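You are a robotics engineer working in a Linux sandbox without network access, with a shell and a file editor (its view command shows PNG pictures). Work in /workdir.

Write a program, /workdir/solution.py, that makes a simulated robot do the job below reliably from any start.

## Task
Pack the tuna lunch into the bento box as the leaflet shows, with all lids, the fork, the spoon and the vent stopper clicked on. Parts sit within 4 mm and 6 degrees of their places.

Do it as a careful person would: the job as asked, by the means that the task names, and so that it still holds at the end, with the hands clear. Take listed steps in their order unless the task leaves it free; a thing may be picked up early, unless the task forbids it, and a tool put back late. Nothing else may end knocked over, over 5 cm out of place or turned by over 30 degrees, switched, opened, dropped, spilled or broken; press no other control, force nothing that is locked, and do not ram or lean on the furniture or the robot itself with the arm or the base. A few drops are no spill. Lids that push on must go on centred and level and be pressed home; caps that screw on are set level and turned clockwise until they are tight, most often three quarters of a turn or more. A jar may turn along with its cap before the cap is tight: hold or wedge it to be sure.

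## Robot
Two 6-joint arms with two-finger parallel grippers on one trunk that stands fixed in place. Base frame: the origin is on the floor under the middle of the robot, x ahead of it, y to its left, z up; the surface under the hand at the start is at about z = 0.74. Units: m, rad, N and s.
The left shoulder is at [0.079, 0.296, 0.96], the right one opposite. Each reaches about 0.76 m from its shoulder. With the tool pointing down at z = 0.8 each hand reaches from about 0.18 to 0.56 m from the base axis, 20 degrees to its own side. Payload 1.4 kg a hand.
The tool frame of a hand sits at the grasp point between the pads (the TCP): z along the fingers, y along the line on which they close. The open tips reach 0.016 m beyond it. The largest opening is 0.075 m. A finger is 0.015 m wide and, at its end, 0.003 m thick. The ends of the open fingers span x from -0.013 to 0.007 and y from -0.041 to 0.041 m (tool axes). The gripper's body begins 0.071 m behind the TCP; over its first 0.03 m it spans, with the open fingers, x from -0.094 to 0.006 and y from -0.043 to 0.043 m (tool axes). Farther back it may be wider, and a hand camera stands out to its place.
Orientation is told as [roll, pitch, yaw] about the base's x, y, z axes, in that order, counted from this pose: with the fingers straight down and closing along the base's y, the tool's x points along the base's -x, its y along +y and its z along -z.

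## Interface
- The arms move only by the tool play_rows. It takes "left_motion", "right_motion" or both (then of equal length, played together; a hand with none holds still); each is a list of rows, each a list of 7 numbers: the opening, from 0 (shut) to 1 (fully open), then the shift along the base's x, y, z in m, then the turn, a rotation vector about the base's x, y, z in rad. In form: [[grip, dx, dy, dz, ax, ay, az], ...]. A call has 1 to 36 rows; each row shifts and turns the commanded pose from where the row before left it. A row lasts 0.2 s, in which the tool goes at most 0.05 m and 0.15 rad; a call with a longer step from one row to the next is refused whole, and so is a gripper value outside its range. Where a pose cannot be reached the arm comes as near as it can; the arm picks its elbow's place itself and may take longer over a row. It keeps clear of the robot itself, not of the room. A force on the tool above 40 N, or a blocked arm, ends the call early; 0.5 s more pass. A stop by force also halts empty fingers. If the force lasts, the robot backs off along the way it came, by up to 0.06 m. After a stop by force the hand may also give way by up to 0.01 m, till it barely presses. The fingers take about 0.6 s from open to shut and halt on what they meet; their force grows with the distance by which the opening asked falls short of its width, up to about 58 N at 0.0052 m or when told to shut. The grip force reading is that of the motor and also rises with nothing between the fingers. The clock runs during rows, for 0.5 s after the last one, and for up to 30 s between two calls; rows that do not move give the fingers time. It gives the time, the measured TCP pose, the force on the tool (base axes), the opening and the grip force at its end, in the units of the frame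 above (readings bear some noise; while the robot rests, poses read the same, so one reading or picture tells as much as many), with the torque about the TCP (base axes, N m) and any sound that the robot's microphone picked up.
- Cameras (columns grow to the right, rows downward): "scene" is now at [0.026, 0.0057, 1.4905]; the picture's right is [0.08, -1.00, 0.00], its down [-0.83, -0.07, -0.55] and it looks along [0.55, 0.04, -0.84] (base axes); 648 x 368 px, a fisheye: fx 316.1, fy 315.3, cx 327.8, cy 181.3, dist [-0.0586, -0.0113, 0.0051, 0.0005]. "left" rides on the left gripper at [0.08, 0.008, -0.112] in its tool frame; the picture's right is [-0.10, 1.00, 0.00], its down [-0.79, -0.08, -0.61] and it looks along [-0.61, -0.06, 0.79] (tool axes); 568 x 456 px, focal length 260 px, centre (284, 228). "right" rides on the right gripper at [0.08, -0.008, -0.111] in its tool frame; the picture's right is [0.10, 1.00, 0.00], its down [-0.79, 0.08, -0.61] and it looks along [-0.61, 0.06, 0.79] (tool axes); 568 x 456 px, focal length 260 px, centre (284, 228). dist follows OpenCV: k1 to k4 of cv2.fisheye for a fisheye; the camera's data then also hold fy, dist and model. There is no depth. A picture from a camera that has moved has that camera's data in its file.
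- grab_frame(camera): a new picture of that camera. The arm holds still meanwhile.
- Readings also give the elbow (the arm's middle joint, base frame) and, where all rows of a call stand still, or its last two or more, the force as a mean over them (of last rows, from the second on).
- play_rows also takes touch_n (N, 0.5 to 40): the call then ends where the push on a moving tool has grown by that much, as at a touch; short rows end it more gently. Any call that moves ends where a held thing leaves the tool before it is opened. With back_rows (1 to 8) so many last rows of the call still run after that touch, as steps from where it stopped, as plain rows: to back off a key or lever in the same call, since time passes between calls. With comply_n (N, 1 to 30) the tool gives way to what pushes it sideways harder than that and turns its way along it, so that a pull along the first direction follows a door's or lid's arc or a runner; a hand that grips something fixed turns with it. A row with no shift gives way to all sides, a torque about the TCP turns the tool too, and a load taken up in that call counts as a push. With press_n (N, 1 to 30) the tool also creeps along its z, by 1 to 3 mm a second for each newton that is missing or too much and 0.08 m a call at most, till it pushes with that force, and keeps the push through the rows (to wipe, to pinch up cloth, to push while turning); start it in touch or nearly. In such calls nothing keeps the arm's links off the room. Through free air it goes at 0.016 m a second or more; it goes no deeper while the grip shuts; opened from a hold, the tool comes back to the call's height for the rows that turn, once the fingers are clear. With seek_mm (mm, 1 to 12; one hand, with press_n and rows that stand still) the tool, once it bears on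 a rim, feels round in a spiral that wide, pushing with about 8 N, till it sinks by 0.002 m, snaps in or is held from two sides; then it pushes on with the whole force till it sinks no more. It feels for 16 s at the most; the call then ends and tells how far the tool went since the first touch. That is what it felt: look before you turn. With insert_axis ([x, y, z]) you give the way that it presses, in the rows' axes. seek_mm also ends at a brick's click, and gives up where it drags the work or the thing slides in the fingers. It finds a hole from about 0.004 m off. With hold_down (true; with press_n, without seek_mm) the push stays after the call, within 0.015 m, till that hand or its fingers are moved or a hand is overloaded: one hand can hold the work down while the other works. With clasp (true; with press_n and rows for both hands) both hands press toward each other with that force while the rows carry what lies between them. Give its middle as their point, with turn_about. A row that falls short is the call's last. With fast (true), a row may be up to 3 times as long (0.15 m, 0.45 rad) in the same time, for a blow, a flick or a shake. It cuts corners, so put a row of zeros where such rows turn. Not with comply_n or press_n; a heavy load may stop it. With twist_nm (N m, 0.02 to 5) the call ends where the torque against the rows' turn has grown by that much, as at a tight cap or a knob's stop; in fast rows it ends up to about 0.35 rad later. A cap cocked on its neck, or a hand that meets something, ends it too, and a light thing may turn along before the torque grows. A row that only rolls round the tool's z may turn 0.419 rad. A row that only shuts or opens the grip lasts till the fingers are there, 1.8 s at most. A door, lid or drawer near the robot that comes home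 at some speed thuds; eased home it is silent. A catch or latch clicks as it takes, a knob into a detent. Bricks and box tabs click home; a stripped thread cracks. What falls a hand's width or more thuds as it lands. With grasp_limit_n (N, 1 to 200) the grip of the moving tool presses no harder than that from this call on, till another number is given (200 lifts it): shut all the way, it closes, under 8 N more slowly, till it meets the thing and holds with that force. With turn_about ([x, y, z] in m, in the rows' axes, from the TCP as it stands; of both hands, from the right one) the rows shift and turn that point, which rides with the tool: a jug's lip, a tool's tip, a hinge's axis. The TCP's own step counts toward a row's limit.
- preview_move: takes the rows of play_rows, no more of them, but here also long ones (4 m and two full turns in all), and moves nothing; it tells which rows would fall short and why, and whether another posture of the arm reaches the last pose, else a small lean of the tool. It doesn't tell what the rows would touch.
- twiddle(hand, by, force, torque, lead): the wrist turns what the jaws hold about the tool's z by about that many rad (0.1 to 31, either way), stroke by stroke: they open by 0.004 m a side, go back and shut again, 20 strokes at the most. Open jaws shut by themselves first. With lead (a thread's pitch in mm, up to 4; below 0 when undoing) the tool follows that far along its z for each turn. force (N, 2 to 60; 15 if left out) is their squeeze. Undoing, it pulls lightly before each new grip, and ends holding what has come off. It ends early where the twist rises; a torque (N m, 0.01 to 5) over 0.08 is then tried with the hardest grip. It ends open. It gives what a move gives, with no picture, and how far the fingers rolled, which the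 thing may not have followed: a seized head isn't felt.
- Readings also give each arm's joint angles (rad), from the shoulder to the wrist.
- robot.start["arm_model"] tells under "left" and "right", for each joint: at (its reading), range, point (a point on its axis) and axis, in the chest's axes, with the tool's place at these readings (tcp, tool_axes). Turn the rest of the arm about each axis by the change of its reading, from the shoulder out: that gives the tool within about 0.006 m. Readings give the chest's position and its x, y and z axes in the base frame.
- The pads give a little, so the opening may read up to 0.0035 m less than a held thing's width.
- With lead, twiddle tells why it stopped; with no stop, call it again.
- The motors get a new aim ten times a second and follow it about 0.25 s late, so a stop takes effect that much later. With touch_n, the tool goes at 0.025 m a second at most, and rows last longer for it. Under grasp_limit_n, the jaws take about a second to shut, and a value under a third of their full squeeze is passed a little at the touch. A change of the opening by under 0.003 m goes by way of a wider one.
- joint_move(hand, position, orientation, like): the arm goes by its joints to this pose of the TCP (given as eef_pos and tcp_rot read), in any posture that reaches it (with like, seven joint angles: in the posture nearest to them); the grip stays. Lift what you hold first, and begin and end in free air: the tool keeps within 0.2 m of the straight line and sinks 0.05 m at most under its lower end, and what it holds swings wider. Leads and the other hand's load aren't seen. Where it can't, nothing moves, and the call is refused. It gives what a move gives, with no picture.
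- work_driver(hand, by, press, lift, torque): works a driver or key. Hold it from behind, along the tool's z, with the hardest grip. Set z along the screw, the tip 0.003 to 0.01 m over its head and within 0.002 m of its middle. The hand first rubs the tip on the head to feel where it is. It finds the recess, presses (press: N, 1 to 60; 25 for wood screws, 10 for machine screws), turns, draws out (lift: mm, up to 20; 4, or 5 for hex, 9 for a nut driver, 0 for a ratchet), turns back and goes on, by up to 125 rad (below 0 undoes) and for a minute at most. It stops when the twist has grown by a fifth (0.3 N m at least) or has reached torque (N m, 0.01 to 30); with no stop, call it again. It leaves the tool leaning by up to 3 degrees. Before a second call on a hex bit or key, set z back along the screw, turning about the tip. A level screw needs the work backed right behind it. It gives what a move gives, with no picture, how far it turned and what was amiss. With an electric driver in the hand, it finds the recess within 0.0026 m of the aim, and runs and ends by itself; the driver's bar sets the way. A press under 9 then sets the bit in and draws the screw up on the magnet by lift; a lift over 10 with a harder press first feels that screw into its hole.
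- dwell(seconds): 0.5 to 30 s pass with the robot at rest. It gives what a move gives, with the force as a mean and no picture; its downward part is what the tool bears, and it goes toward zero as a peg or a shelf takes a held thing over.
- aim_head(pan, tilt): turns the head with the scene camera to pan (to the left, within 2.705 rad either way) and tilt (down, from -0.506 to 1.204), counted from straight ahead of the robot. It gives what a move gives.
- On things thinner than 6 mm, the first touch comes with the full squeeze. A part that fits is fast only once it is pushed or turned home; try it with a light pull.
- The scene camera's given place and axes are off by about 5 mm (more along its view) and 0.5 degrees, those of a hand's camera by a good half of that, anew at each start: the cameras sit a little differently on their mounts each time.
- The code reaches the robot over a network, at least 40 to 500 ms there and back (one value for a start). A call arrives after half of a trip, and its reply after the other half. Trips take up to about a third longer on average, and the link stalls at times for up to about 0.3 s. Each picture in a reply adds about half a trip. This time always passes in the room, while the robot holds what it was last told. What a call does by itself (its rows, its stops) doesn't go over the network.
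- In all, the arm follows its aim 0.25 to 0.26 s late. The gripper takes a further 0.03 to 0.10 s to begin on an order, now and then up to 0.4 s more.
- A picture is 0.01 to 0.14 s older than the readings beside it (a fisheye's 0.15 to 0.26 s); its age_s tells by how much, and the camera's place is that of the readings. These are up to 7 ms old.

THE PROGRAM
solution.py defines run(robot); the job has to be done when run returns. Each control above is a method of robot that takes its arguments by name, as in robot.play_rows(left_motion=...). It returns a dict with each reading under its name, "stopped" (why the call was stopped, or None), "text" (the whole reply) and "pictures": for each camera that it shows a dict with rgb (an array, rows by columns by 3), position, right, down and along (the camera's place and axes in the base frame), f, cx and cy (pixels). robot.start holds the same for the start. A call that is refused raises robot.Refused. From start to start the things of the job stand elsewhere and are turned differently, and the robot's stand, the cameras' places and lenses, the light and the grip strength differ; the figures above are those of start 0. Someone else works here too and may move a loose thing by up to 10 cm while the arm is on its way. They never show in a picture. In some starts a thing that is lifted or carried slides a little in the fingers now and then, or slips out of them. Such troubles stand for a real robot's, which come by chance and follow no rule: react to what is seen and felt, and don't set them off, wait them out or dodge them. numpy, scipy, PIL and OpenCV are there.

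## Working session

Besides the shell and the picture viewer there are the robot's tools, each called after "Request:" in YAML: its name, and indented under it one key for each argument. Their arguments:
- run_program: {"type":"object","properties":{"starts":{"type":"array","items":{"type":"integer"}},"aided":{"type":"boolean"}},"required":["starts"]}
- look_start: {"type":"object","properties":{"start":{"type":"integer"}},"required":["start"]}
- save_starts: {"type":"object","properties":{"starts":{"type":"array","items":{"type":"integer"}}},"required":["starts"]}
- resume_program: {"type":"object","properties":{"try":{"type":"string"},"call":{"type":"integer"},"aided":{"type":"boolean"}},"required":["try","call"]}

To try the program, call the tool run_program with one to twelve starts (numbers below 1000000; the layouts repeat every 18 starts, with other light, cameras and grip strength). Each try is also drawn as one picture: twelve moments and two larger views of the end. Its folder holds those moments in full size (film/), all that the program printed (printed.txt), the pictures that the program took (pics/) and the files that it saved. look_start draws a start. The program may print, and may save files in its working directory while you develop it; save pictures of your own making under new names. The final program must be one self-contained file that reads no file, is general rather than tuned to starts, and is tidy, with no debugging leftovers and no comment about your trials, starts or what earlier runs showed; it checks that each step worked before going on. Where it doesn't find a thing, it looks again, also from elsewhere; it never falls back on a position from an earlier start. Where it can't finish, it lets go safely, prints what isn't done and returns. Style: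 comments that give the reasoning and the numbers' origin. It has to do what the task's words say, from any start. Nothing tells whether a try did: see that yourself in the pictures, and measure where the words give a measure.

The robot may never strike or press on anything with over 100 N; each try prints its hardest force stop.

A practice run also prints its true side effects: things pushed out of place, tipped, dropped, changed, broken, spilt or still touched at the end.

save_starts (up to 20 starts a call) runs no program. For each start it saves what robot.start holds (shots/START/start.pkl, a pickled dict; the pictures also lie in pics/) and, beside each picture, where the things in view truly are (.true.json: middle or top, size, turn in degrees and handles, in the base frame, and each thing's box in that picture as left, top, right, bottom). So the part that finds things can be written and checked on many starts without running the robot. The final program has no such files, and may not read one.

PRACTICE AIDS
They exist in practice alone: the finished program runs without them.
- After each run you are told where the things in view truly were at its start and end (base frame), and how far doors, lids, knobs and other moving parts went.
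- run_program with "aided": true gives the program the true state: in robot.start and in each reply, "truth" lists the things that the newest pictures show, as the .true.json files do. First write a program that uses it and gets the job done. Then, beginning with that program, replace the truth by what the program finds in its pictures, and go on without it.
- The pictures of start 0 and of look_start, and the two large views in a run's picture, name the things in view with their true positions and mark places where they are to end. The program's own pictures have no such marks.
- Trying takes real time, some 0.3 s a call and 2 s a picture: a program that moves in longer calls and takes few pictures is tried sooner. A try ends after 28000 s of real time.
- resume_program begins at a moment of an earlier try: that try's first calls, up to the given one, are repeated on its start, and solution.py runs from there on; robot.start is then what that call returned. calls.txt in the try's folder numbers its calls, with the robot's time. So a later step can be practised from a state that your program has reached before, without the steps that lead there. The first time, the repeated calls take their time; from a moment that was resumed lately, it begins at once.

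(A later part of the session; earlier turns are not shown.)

View /workdir/runs/023_start110/film.png

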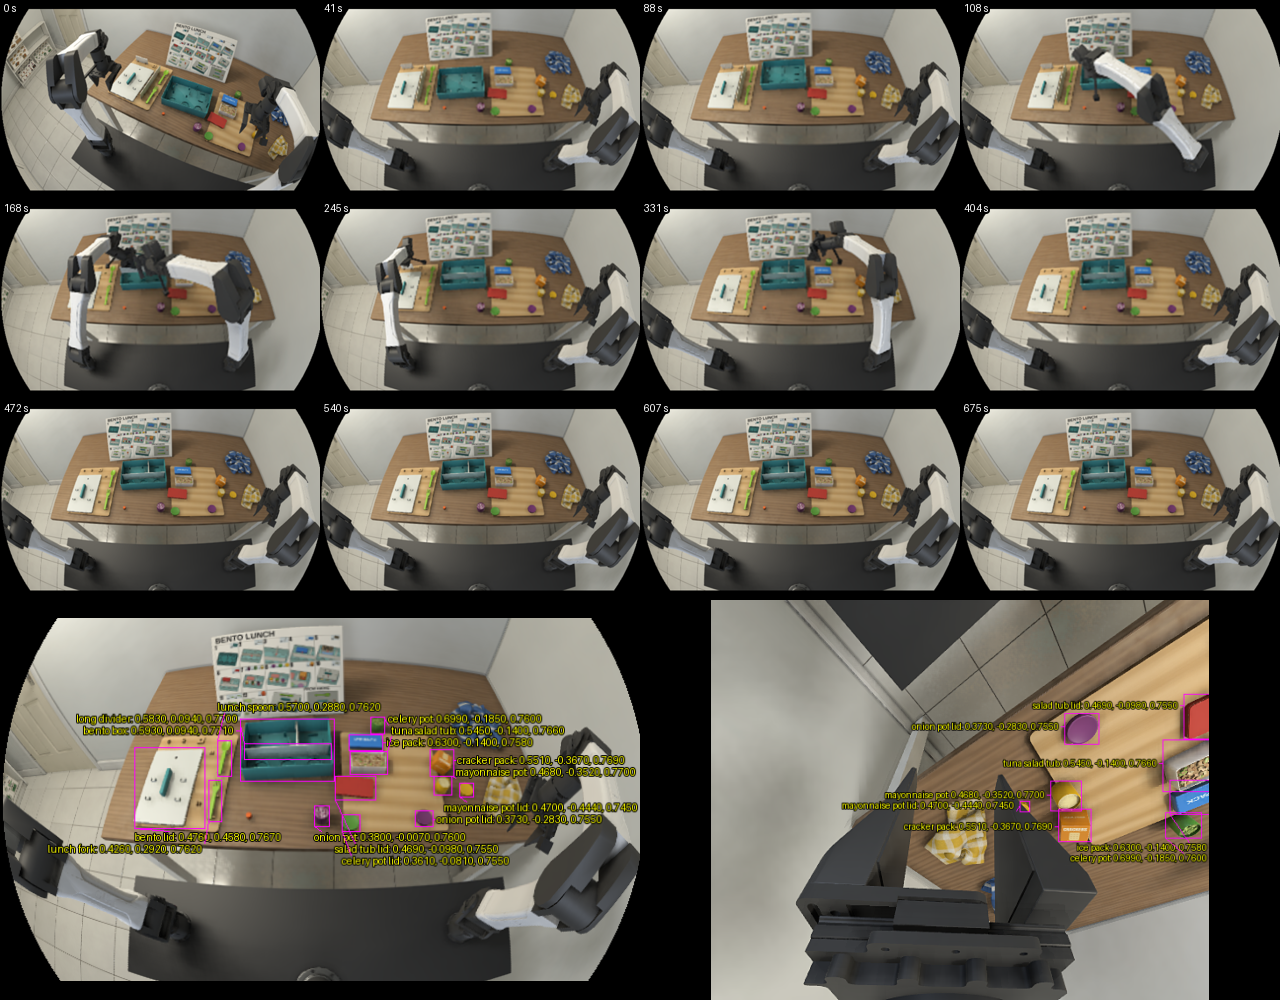

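View /workdir/runs/023_start114/film.png

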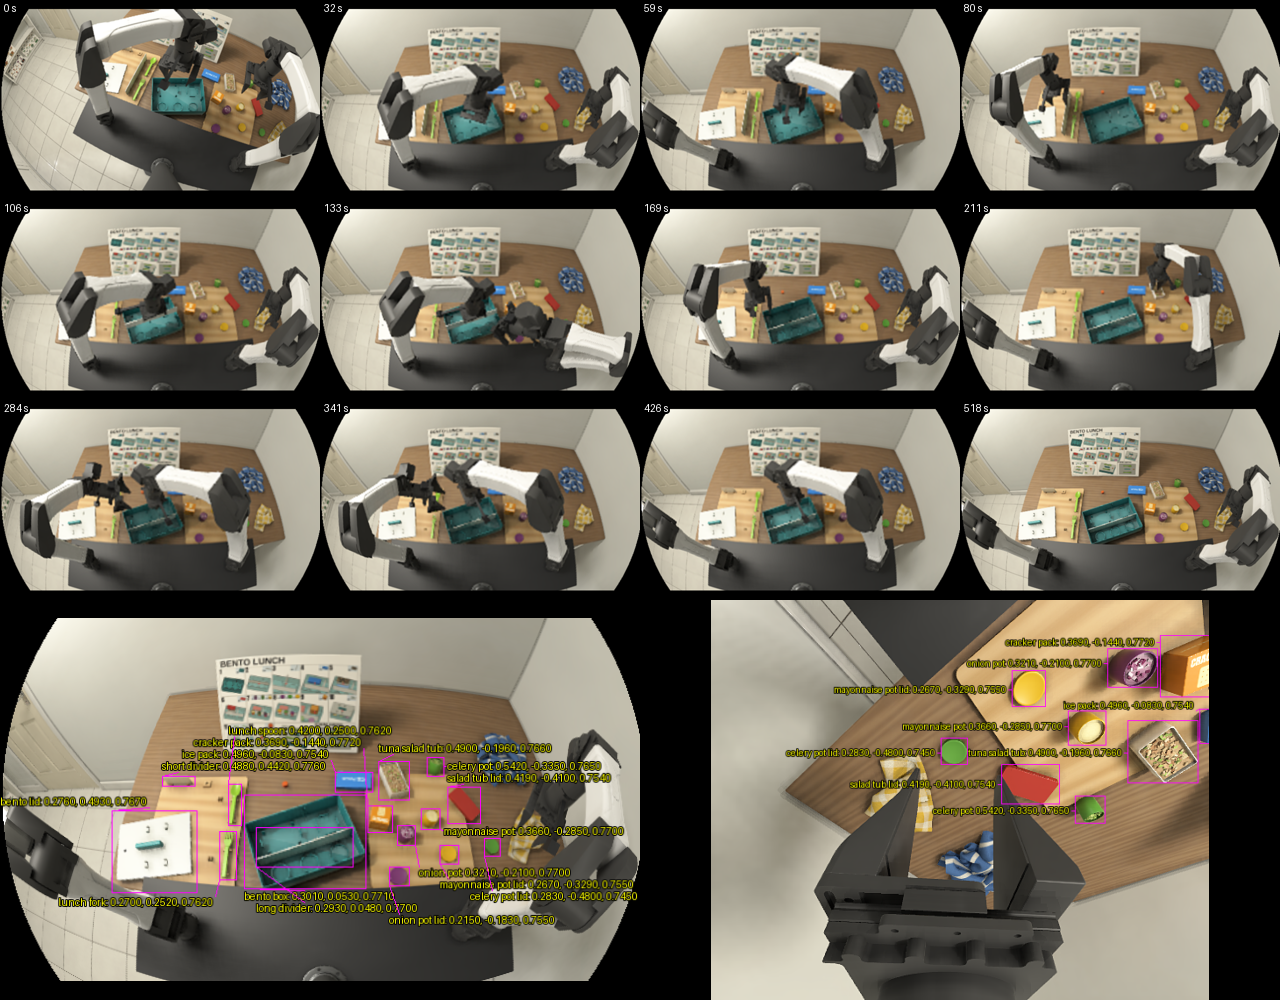

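View /workdir/runs/023_start117/film.png

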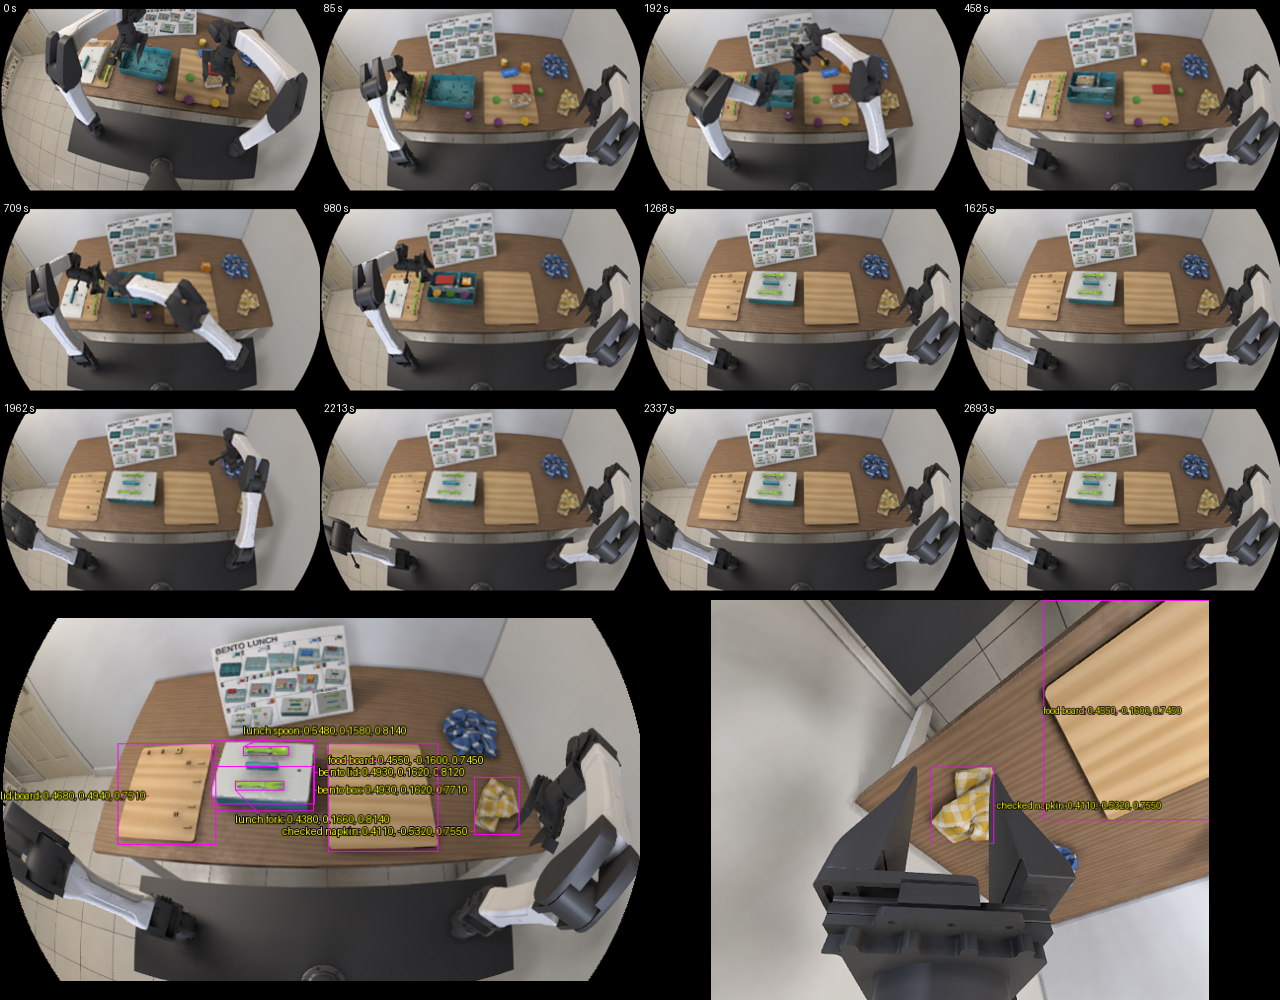

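```bash
cd /workdir; cp -r src src_023; cp solution.py old/solution_023.py; sed -n 1,520p src/j_job.py | grep -v "^ *trace" | cut -c1-200 | head -c 29500
```

```text
# ---------------------------------------------------------------- the job

class Job:
    PATIENCE = 2600  # s, more than twice what the job takes

    def __init__(self, robot):
        self.robot, self.belief = robot, Belief(robot.start)
        self.arms = {hand: Arm(robot, self.belief, hand) for hand in HANDS}
        self.eyes = Eyes(robot, self.belief, self.arms)
        self.done, self.shunned, self.surveyed, self.sighted = [], [], None, None
        self.clicked, self.pressed, self.dropped = self.eyes.clicked, set(), set()

    # -------------------------------------------------------- getting about

    def floor(self, arm):
        """The height above which a hand and its load pass over everything."""
        belief = self.belief
        tops = [apply(belief.pose(n), SHAPES[n].corners)[:, 2].max() for n in belief.parent if n != arm.held]
        return max(tops + [TABLE + 0.062]) + (0.035 if arm.held else 0.025)

    def park(self, arm):
        if not arm.parked:
            arm.travel(Arm.PARKED[arm.hand], self.floor(arm), None if arm.held else 0.05)
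            arm.parked = True

    def go(self, arm, T, opening=None):
        """Travel to a pose; the other arm makes way first."""
        for other in self.arms.values():
            if other is not arm:
                self.park(other)
        arm.travel(T, self.floor(arm), opening)

    def viewpoints(self, hand, point, distance, turn_by=0.0, lean_by=0.0):
        """Reachable poses from which the hand's camera sees a point; first those about `turn_by` off the arm's direction."""
        arm = self.arms[hand]
        ahead = apply(self.belief.mount[hand], unit(np.array([0, -0.3, 1])) * distance)  # clear of the fingers
        toward = point - arm.kinematics.foot
        choices = np.array(list(itertools.product(np.arange(-120, 121, 10) * DEG, np.arange(-20, 61, 10) * DEG, (1, 1.2, 1.5))))
        tools = np.array([hand_pose(point, np.arctan2(toward[1], toward[0]) + yaw, lean) @ flat(*-ahead * scale)
                          for yaw, lean, scale in choices])
        bulk = arm.bulk() @ tools[:, :3, :3].transpose(0, 2, 1) + tools[:, None, :3, 3]
        rise = np.maximum(self.floor(arm) - bulk[..., 2].min(1), 0)[:, None] * UP
        tools[:, :3, 3] += rise
        room = self.belief.reach(hand, tools)[1]
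        cost = (np.abs(choices - [turn_by, lean_by, 1]) @ [1, 1, 2.4]) + np.exp(-room / 0.1) + 5 * rise[:, 2]
        order = np.argsort(cost)
        return tools[order[((room > 0.06) & (room_clearance(bulk + rise[:, None]).min(1) > 0.025))[order]]]

    def nearest_hand(self, point):
        return "left" if point[1] > 0 else "right"

    def inspect(self, name, turn_by=0.0, hand=None, lean_by=0.0, **options):
        """Go to where a part can be seen well, and measure it."""
        shape = SHAPES[name]
        middle = apply(self.belief.pose(name), shape.middle)
        arm = self.arms[hand or self.nearest_hand(middle)]
        tools = self.viewpoints(arm.hand, middle, 0.18 + 0.5 * shape.radius, turn_by, lean_by)[:150:5]
        if not len(tools):
            return False
        shown = np.array([self.eyes.shown(arm.hand, T, name) for T in tools])
        self.go(arm, tools[np.argmax(shown >= 0.7 * shown.max())], None if arm.held else WIDEST)
        return self.eyes.look(arm.hand, name, **options)

    def examine(self, name):
        """Look at a part from one side after another until it is made out."""
        views = [(0.0, 0.0, 8), (0.9, 0.0, 5), (-0.9, 0.0, 0)]
        if name == "stopper":  # only from low down does its stem show, and with it which way up it is
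            views = [(0.0, 0.0, np.inf), (0.5, 0.9, 10), (-0.9, 0.9, 0), (0.0, 0.0, 0)]
        elif name in POTS:  # the same holds for the filling of a pot that lies on its side
            views = [(0.0, 0.0, 8), (-0.9, 0.6, 8), (0.9, 0.6, 5), (0.0, 0.6, 3), (0.0, 0.0, 0)]
        return any(name in self.belief.parent and self.inspect(name, turn_by, lean_by=lean_by, margin=margin)
                   for turn_by, lean_by, margin in views)

    def survey(self, wanted=None):
        """Look from the head, with the arms out of the way. Rough guesses are dropped, as they may be mistakes."""
        for arm in self.arms.values():
            self.park(arm)
        guesses = {name: self.belief.pose(name) for name in set(self.belief.parent) - self.eyes.sure - self.eyes.fallen}
        for name in guesses:
            self.belief.forget(name)
        self.eyes.search("scene", wanted)
        for name, T in guesses.items():  # one that the head can't see is kept, unless its place has been taken
            if name not in self.belief.parent and all(norm((T - self.belief.pose(n))[:2, 3]) > 0.03 for n in self.belief.parent):
                self.eyes.start(name, T)
        self.surveyed = len(self.done)

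    def locate(self, name):
        """Make sure that there is a guess of where a part lies: from near where it fell, from the head, from the hands."""
        belief, eyes = self.belief, self.eyes
        if name not in belief.parent and name in eyes.fallen and name in eyes.last_seen and name != "lid":
            hand = self.nearest_hand(eyes.last_seen[name])
            for T in self.viewpoints(hand, eyes.last_seen[name], 0.28)[:1]:
                self.go(self.arms[hand], T, WIDEST)
                eyes.search(hand, name)
        if name not in belief.parent:
            self.survey(name if name in eyes.last_seen or eyes.wrong[name] else None)
        if name not in belief.parent:
            self.scan(name)
        if name not in belief.parent:
            eyes.wrong[name].clear()
            raise Trouble("it is nowhere to be seen")

    def scan(self, name):
        """Look over the table, each time from where most is seen of the places at which the part may be."""
        belief, eyes = self.belief, self.eyes
        places = np.array([p for p in eyes.ground.points[::6, ::6].reshape(-1, 3) if within_reach(p)])
        from_head = places - belief.pose(("scene", "camera"))[:3, 3]
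        hidden = cast([(SHAPES[n], belief.pose(n)) for n in belief.parent], places - from_head, unit(from_head), norm(from_head))[0]
        chance = (0.15 + np.isfinite(hidden)) * (0.05 + np.exp(-norm(places - eyes.last_seen.get(name, [0.4, 0.2, TABLE])) / 0.15))
        options = []
        for x, y in itertools.product((0.25, 0.42, 0.6), np.arange(-0.45, 0.7, 0.16)):
            hand = self.nearest_hand((x, y))
            tools = self.viewpoints(hand, np.array([x, y, TABLE]), 0.26)
            options += [(hand, T) for T in tools[::len(tools) // 16 + 1]]
        shows = np.array([eyes.in_sight(hand, T, places) for hand, T in options])
        for _ in range(14):
            if name not in belief.parent:
                k = np.argmax(shows @ chance)
                chance[shows[k]] *= 0.1
                self.go(self.arms[options[k][0]], options[k][1], WIDEST)
                eyes.search(options[k][0], name)

    def calibrate(self):
        """Each hand looks at the box from several sides. That tells the box's place and the arms' errors."""
        self.robot.aim_head(pan=0.0, tilt=1.05)
        self.locate("box")
        for hand, turn_by in itertools.product(HANDS, (0.0, -1.1, 1.1)):
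            if not self.inspect("box", turn_by, hand) and "box" in self.eyes.sure:
                self.refind_box()
        if "box" not in self.eyes.sure:
            self.eyes.lose("box")
            raise Trouble("it can't be made out")

    def refind_box(self):
        """Look for the box where it was, and then from the head. What is in it or on it goes with it."""
        belief, before, shown = self.belief, self.belief.pose("box"), "lid" if "lid" in self.clicked else "box"
        hands = sorted(HANDS, key=lambda hand: (bool(self.arms[hand].held), hand != self.nearest_hand(before[:3, 3])))
        for anew in (False, True):
            for arm in self.arms.values():
                self.park(arm)
            if anew:
                self.eyes.search_box()
            belief.loosen("box", leeway("box", [0.003, 0.003, 0], 0, 0.02))
            if any(self.inspect(shown, turn_by, hand) for hand in hands for turn_by in (0.0, 0.9)):
                return
        self.eyes.start("box", before)

    # -------------------------------------------------------- one part

    def route(self, name):
        legs = Route(self.belief, self.eyes.ground, name, self.shunned).direct()
        if not legs and self.surveyed != len(self.done) and name not in (*DIVIDERS, "lid"):
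            self.survey()  # for a stopover the map of the bare places has to be fresh
        legs = legs or Route(self.belief, self.eyes.ground, name, self.shunned).find()
        return legs

    def fetch(self, name):
        """Find a part, look at it closely and pick it up."""
        belief, eyes = self.belief, self.eyes
        self.locate(name)
        if name not in eyes.sure and not self.examine(name):
            if name in belief.parent:
                eyes.lose(name, wrong=True)
            raise Trouble("it isn't where it seemed to be")
        if self.in_seat(name) and name not in self.pressed:
            return None
        if name in DIVIDERS:  # from the grasp it is seen edge-on, which leaves its place lengthwise in doubt
            self.inspect(name, 0.8)
        for _ in range(4):
            legs = self.route(name)
            if not legs:
                # One picture leaves the distance, and so the height, in doubt.
                if not (self.inspect(name, 1.0) | self.inspect(name, -1.0)):
                    eyes.lose(name)
                    raise Trouble("it has gone from its place")
                legs = self.route(name)
            if not legs:
                eyes.lose(name)
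                raise Trouble("no way was found to take it to its place")
            leg, planned = legs[0], belief.pose(name)
            if leg.kind == DRAG:
                return self.drag(name, (leg.pose - planned)[:3, 3] * [1, 1, 0])
            arm, grasp = self.arms[leg.hand], inv(planned) @ leg.pose @ leg.grasp
            self.shunned.append((leg.hand, planned @ grasp, 2.0))  # taken back if all goes well
            self.go(arm, self.before_grasp(name, planned @ grasp), leg.opening)
            self.shunned.pop()
            if not eyes.look(leg.hand, name):
                # From here something taller may hide it.
                if eyes.shown(leg.hand, arm.tool(), name) > SHAPES[name].radius * 3 or not self.inspect(name, 0.5, leg.hand):
                    eyes.lose(name)
                    raise Trouble("it has gone from its place")
                self.go(arm, self.before_grasp(name, belief.pose(name) @ grasp), leg.opening)
            if separation(belief.pose(name), planned) < 0.005:
                break
        tool = belief.pose(name) @ grasp
        self.shunned.append((leg.hand, tool, 1.5))
        eyes.handled.add(name)
        way, depth = self.way_in(name, tool)
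        arm.creep(tool, depth + np.array([0.009, 0.004]), way, 1.2 * MM)
        # Only 6 mm at first, so that fingers which land on the part press it lightly.
        for left in sorted({max(depth - 0.006, 0), 0}, reverse=True):
            if arm.feel(shifted(tool, way * left), way, 0.0012 + 0.002 * (left > 0)) > 0.0035:
                raise Trouble("the fingers met something")
        if name in DIVIDERS and abs(grasp[2, 1]) > 0.7:  # lying flat, it is only 3 mm high
            arm.feel(shifted(tool, -UP * 0.004))
        self.take(arm, name)
        self.shunned.pop()
        self.sighted = None
        for names in (self.pressed, eyes.fallen, eyes.unclicked):
            names.discard(name)
        return None

    def way_in(self, name, tool):
        """The direction along which the fingers slide over a part, and how far they go beyond its top."""
        way, corners = unit(UP - tool[:3, 1] * tool[2, 1]), gripper(WIDEST).corners
        top = (apply(self.belief.pose(name), SHAPES[name].corners) @ way).max()
        return way, top - (apply(tool, corners[corners[:, 2] >= 0]) @ way).min()

    def before_grasp(self, name, tool):
        way, depth = self.way_in(name, tool)
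        return shifted(tool, way * (depth + 0.015))

    def take(self, arm, name):
        """Shut the fingers on a part. It comes to lie flat against them and midway between them."""
        belief, T = self.belief, inv(arm.tool()) @ self.belief.pose(name)
        if turns_of(name) >= 4:  # it is named anew so that the fingers close along its y
            step = 1e-6 if turns_of(name) == ROUND else np.pi / 2
            T = T @ flat(yaw=step * np.round(np.arctan2(-T[1, 0], T[1, 1]) / step))
        width, across = grasp_width(name, inv(T)), T[:3, 1 + np.argmax(np.abs(T[1, 1:3]))]
        across = across * np.sign(across[1])
        askew = np.arccos(min(across[1], 1))
        if name in DIVIDERS and askew > 7 * DEG and width < 0.01 and not self.holder():
            # Squeezed askew it would jam in its stand, so it is first drawn out with a light grip.
            arm.set_fingers(0.0, 8)
            arm.glide(shifted(arm.tool(), UP * 0.018), free=False)
        arm.set_fingers(0.0, HOLDS[name].force)
        if not width - 0.004 < arm.gap < width + (0.001 if name in DIVIDERS else 0.003):
            if not self.holder():
                self.eyes.lose(name)
            arm.set_fingers(arm.gap + 0.012)
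            raise Trouble("the fingers didn't close on it properly")
        T = twist(np.r_[0, 0, 0, unit(np.cross(across, [0, 1, 0])) * askew], PAD * 0.5) @ T
        T[1, 3] = -T[1, 2] * SHAPES[name].high[2] / 2
        axes = np.kron(np.eye(2), T[:3, :3].T)
        belief.put(name, SHAPES[name], T, axes @ spread([0.0012, 0.0004, 0.0012], [0.012, 0.03, 0.012]) @ axes.T, arm.hand)
        arm.held, arm.held_gap = name, arm.gap

    def let_go(self, arm, opening, parent=None, away=UP):
        name, belief = arm.held, self.belief
        arm.held = None
        if belief.parent[name] == arm.hand:
            belief.attach(name, parent)
            belief.loosen(name, leeway(name, 0.001, 0.02, 0.015))
        arm.set_fingers(opening)
        arm.glide(shifted(arm.tool(), away * 0.04))

    def put_down(self, arm, leg):
        name = arm.held
        self.go(arm, shifted(leg.pose, UP * 0.015) @ inv(arm.in_hand()))
        self.belief.loosen(name, leeway(name, 0.001, 0.02, 0.01))
        self.eyes.look(arm.hand, name)
        tool = leg.pose @ inv(arm.in_hand())
        arm.creep(tool, (0.012,), within=0.002)
        arm.feel(shifted(tool, -UP * 0.012))  # the map may have taken the table for a board
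        arm.nudge(arm.tool(), free=False)
        self.let_go(arm, leg.opening)
        if tilt_of(leg.pose) > 3 * DEG:  # it has settled on its own
            self.eyes.sure.discard(name)
            self.eyes.fallen.add(name)

    def hand_over(self, giver, leg, taking):
        name, taker, belief, planned = giver.held, self.arms[taking.hand], self.belief, giver.in_hand()

        def tool(back=0.0):
            return belief.pose(name) @ taking.grasp @ flat(z=-back)

        self.go(giver, leg.pose @ inv(giver.in_hand()))
        self.shunned.append((taker.hand, tool(), 0.7))
        taker.travel(tool(0.1), self.floor(taker), taking.opening)
        try:
            for back in (0.07, 0.045):
                taker.glide(tool(back))
                belief.loosen(name, leeway(name, 0.001, 0.02, 0.01))
                self.eyes.look(taker.hand, name)
                if separation(giver.in_hand(), planned) > 0.012:
                    raise Trouble("it has slid in the fingers")
            taker.creep(tool(), (0.035, 0.02, 0.008, 0.0), -tool()[:3, 2])
            if norm((taker.tool() - tool())[:3, 3]) > 0.005:
                raise Trouble("the other hand couldn't get at it")
            self.take(taker, name)
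        except Trouble:
            taker.glide(taker.tool() @ flat(z=-0.08))
            raise
        self.shunned.pop()
        self.let_go(giver, leg.opening, away=-giver.tool()[:3, 2])
        giver.glide(giver.tool() @ flat(z=-0.04))
        self.park(giver)

    def offset(self, name):
        """Shift and turn of a part from its seat, in the seat's axes."""
        seat = SEATS[name]
        T = inv(self.belief.pose(seat.base) @ seat.pose) @ self.belief.pose(name)
        step = 2 * np.pi / seat.turns
        yaw = yaw_of(T) if seat.turns == ROUND else step * np.round(yaw_of(T) / step)
        return difference(T @ flat(yaw=-yaw), np.eye(4))

    def in_seat(self, name):
        """Whether a part is seen to sit in its place, by stricter measures than the task's 4 mm and 6 degrees."""
        if name not in self.eyes.sure or SEATS[name].base not in self.belief.parent:
            return False
        offset, seat = self.offset(name), SEATS[name]
        # A lid that rides on the rim with one side leans by its skirt's height over its width.
        lean = 0.55 * seat.entry / (SHAPES[name].high - SHAPES[name].low)[:2].max() + 0.3 * DEG
        return (norm(offset[:2]) < 0.003 and abs(offset[2]) < 0.003 and abs(offset[5]) < 4 * DEG
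                and norm(offset[3:5]) < (min(lean, 5 * DEG) if seat.clicks else 4.5 * DEG))

    def sight(self, arm, tool, name, rank):
        """Measure what a held lid is to cover from a little way off, since the lid hides it from above."""
        options, size = [], SHAPES[arm.held].radius
        for angle, distance in itertools.product(np.arange(12) * np.pi / 6, (0.6 * size + 0.02, size + 0.045)):
            T = shifted(tool, distance * np.array([np.cos(angle), np.sin(angle), 0]))
            if self.belief.reach(arm.hand, T)[1] > 0.06 and arm.room(T) > 0.012:
                options.append((self.eyes.shown(arm.hand, T, name) * (1 - 2 * distance), T))
        found = not options
        for _, T in sorted(options, key=lambda o: -o[0])[3 * rank::2][:2]:
            self.go(arm, T)
            if self.eyes.look(arm.hand, name):
                return True
            found |= "box" in self.eyes.seen  # in the box's shade a pot may not show, but it goes with the box
        return found

    def watch(self, arm, lowest):
        """Bring the free hand's camera to the side of the held part; its own hand sees a divider only edge-on."""
        other = next(a for a in self.arms.values() if a is not arm)
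        shape, plate, floor = SHAPES[arm.held], self.belief.pose(arm.held), self.floor(other)
        middle = apply(plate, shape.middle)
        holder = [np.concatenate(both) for both in zip(arm.skeleton(arm.tool()), arm.skeleton(lowest))]
        options = []
        for rank, T in enumerate(self.viewpoints(other.hand, middle - UP * 0.02, 0.25)[::2]):
            sight_line = middle - self.eyes.camera_at(other.hand, T)[:3, 3]
            facing = min(abs(unit(sight_line) @ plate[:3, 1]), 0.7) if arm.held in DIVIDERS else 1
            if facing > 0.3 and len(options) < 60 and other.apart([T], holder) > 0.035:
                options.append((facing * self.eyes.shown(other.hand, T, arm.held) / norm(sight_line) / (300 + rank), T))
        for _, T in sorted(options, key=lambda o: -o[0])[:12]:
            if other.apart(other.path(T, floor), holder) > 0.025:
                other.travel(T, floor, WIDEST)
                return other
        return None

    def seat_pose(self, name):
        """The short divider spans from the box's slot to the long divider's, which has 1.4 mm of play lengthwise."""
        if name != "short divider" or "long divider" not in self.eyes.sure:
            return SEATS[name].pose
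        play = np.clip(self.offset("long divider")[0], -0.0014, 0.0014)
        return flat(play / 2) @ SEATS[name].pose @ flat(yaw=play / 0.09)

    def seat(self, arm, leg):
        """Bring the held part over its seat, feel it in past each of its guides, and let go."""
        name, belief, eyes = arm.held, self.belief, self.eyes
        seat, planned, clicks = SEATS[name], arm.in_hand(), arm.clicks
        spin = inv(belief.pose(seat.base) @ seat.pose) @ leg.pose
        rim = max(TABLE + SHAPES["box"].high[2] - leg.pose[2, 3], seat.entry)
        covers, aside, watcher = name.endswith("lid"), np.eye(4), None
        guides = ["long divider"] * (name == "short divider")

        def tool_at(height):
            return belief.pose(seat.base) @ self.seat_pose(name) @ spin @ aside @ flat(z=height) @ inv(arm.in_hand())

        def height():
            return self.offset(name)[2]

        def aim(low=False):
            belief.loosen(name, leeway(name, [0.0007, 0.0001, 0.0007], [0.002, 0.015], 0.001) if name in DIVIDERS
                          else leeway(name, 0.0007, 0.015, 0.005))
            seen = {name} if low else set()  # down in the box it may be hidden
            for viewer in [watcher, arm] if watcher else [arm]:
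                eyes.look(viewer.hand, name, *[seat.base] * (not covers), also=guides)
                seen |= eyes.seen
            if name not in seen:
                raise Trouble("it can't be seen")
            if not covers and seat.base not in seen:
                self.refind_box()
                raise Trouble("its seat can't be seen")
            if separation(arm.in_hand(), planned) > 0.006:
                raise Trouble("it has slid in the fingers")

        def caught(guide):
            """A plate that lands on one end swivels in the fingers and is hardly felt, so look."""
            belief.loosen(name, leeway(name, [0.0005, 0.0001, 0.001], [0.002, 0.02], 0.001))
            eyes.look(watcher.hand, name)
            return height() + abs(self.offset(name)[4]) * SHAPES[name].high[0] > guide - 0.0012

        def goes_in():
            for guide in (rim, seat.entry) if name in DIVIDERS else (seat.entry,):
                if height() > guide - 0.002:
                    arm.creep(tool_at(guide), [d for d in (0.012, 0.007) if guide + d < height()] + [0.003])
                    if arm.aside(tool_at(guide)) > 0.005:
                        self.shunned.append((arm.hand, leg.pose @ leg.grasp, 3.0))
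                        arm.glide(shifted(arm.tool(), UP * 0.02))
                        raise Trouble("the hand can't get over its seat")
                    short = arm.feel(tool_at(guide - 0.005), near=0.002)
                    for radius in () if name in DIVIDERS else (0.0015, 0.003):
                        if short > 0.0022 and arm.clicks == clicks:
                            arm.stir(tool_at(guide - 0.002), radius)
                            short = arm.feel(tool_at(guide - 0.005), near=0.002)
                    if short > 0.003 and arm.clicks == clicks or watcher and name in DIVIDERS and caught(guide):
                        return False
            while arm.clicks == clicks and height() > leg.short + 0.001:
                goal = max(height() - 0.012, leg.short - 0.001)
                short = arm.feel(tool_at(goal), near=0.002)
                if short > 0.002 or goal < leg.short:
                    break
            if seat.clicks and arm.clicks == clicks and height() < 0.004:
                self.push_home(arm, tool_at(height() - 0.001), (6, 10))
            deep = height() < leg.short + (0.006 if name in DIVIDERS else 0.003)
            return arm.clicks > clicks or deep and norm(self.offset(name)[:2]) < 0.008

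        # The other hand's camera helps where the own one sees things edge-on, and wherever two tries have failed.
        edge_on = name in DIVIDERS or (leg.pose @ leg.grasp)[2, 0] < -0.55
        for attempt in range(10):
            if afresh := attempt in (0, 2, 6):
                belief.loosen("box", leeway("box", [0.0007, 0.0007, 0], 0, 0.003))
                if covers and (attempt or self.sighted != name):
                    if not self.sight(arm, tool_at(rim + 0.026), seat.base, (attempt + 2) // 4):
                        self.refind_box()
                        raise Trouble("what it goes on can't be seen")
                    self.sighted = name
                if watcher is None or covers:
                    self.go(arm, tool_at(rim + 0.02))
                    watcher = self.watch(arm, tool_at(0)) if edge_on or attempt else None
                else:
                    arm.glide(tool_at(rim + 0.02))
                aim()
            # Each further try is made at the next point of a sunflower pattern round the aim.
            # A divider has room lengthwise, so for it the pattern is one of shift and turn across its slots.
            a, b = 0.0007 * np.sqrt(attempt) * np.array([np.cos(2.4 * attempt), np.sin(2.4 * attempt)])
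            aside = flat(0, 0.7 * a, 0, 0.7 * b / SHAPES[name].radius) if name in DIVIDERS else flat(a, b)
            if not afresh or rim > seat.entry + 0.005:
                arm.glide(tool_at((seat.entry if height() < rim - 0.002 or name not in DIVIDERS else rim) + 0.016))
                aim(low=True)
            if goes_in():
                break
            belief.loosen("box", leeway("box", [0.0015, 0.0015, 0], 0, 0.008))  # it is light, and slides at a touch
        else:
            arm.glide(tool_at(rim + 0.02))
            self.shunned.append((arm.hand, leg.pose @ leg.grasp, 3.0))
            raise Trouble("it won't go in")
        arm.nudge(arm.tool(), free=False)
        self.let_go(arm, leg.opening, seat.base)
        if leg.short:  # it has dropped the rest of the way
            belief.nominal[name] = shifted(belief.nominal[name], -UP * np.clip(height(), 0, leg.short + 0.002))
        if watcher:
            eyes.look(watcher.hand, name)
        self.verify(arm, name, arm.clicks > clicks)

    def verify(self, arm, name, clicked):
        """See where a part has come to rest. Only a part that is centred and level can click."""
        belief, seat = self.belief, SEATS[name]
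        belief.loosen("box", leeway("box", [0.0015, 0.0015, 0], 0, 0.008))
        if clicked:
            self.clicked.add(name)
            T = inv(belief.pose(seat.base)) @ belief.pose(name)
            T = seat.pose @ flat(yaw=yaw_of(inv(seat.pose) @ T) - self.offset(name)[5])
            belief.put(name, SHAPES[name], T, leeway(name, 0.0003, 0.002, 0.002), seat.base)
        else:
            belief.loosen(name, leeway(name, [0.001, 0.001, 0.003], 0.02, 0.01))
        seen = self.eyes.look(arm.hand, name)
        for turn_by in (0.0, 0.9):
            if not clicked and not (seen and self.in_seat(name)):
                belief.loosen(name, leeway(name, 0.002, 0.03, 0.02))
                seen = self.inspect(name, turn_by, arm.hand)
        if not clicked and not seen:
            self.eyes.lose(name)
            raise Trouble("it can't be seen in its place")
        if not clicked and name in CUTLERY and name in self.dropped:
            self.doubt_face(name)

    def push_home(self, arm, tool, pushes):
        """Push ever harder (N) until a click is heard."""
        clicks = arm.clicks
        for push in pushes:
            stopped = arm.follow([tool], free=False, push=push)
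            if stopped or arm.clicks > clicks or arm.aside(tool) > 0.006:
                break

    def touch_top(self, name, push, shift=np.zeros(3)):
        """Set the tips of the shut fingers on a part, with the arm and posture that yield least to a push (N)."""
        belief, closed = self.belief, gripper(0.0)
        top = np.array([-0.021 * (name in CUTLERY), 0, SHAPES[name].high[2]]) + 0.008 * unit(shift) @ belief.pose(name)[:3, :3] * [1, 1, 0]
        things = [(SHAPES[n], belief.pose(n)) for n in belief.parent if n != name]
        tools = np.array([hand_pose((0, 0, 0), yaw * DEG, lean * DEG) for yaw in range(0, 360, 15) for lean in range(-40, 51, 10)])
        tools[:, :3, 3] = [-(closed.corners @ T[:3, :3].T)[np.argsort(closed.corners @ T[2, :3])[:4]].mean(0) for T in tools]
        options = []
        for hand, arm in self.arms.items():
            placed = np.array([shifted(T, apply(belief.pose(name), top)) for T in tools])
            q, room = belief.reach(hand, placed)
            room = np.minimum(room, belief.reach(hand, np.array([shifted(T, shift) for T in placed]))[1])
            for k in np.flatnonzero((room > 0.05) & (q[:, 2] > 15 * DEG)):
                give = norm(difference(arm.kinematics.chain(q[k] + arm.yielding(q[k], push))[0], placed[k])[:3])
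                cost = give * 250 / push + np.exp(-room[k] / 0.1) + 0.3 * abs(q[k, 5]) + 5 * max(placed[k, 2, 0] - 0.35, 0)
                options.append((cost + sum(c for h, P, c in self.shunned if h == hand and norm((P - placed[k]).ravel()) < 0.5), hand, k))
        for _, hand, k in sorted(options):
            T = shifted(tools[k], apply(belief.pose(name), top))
```

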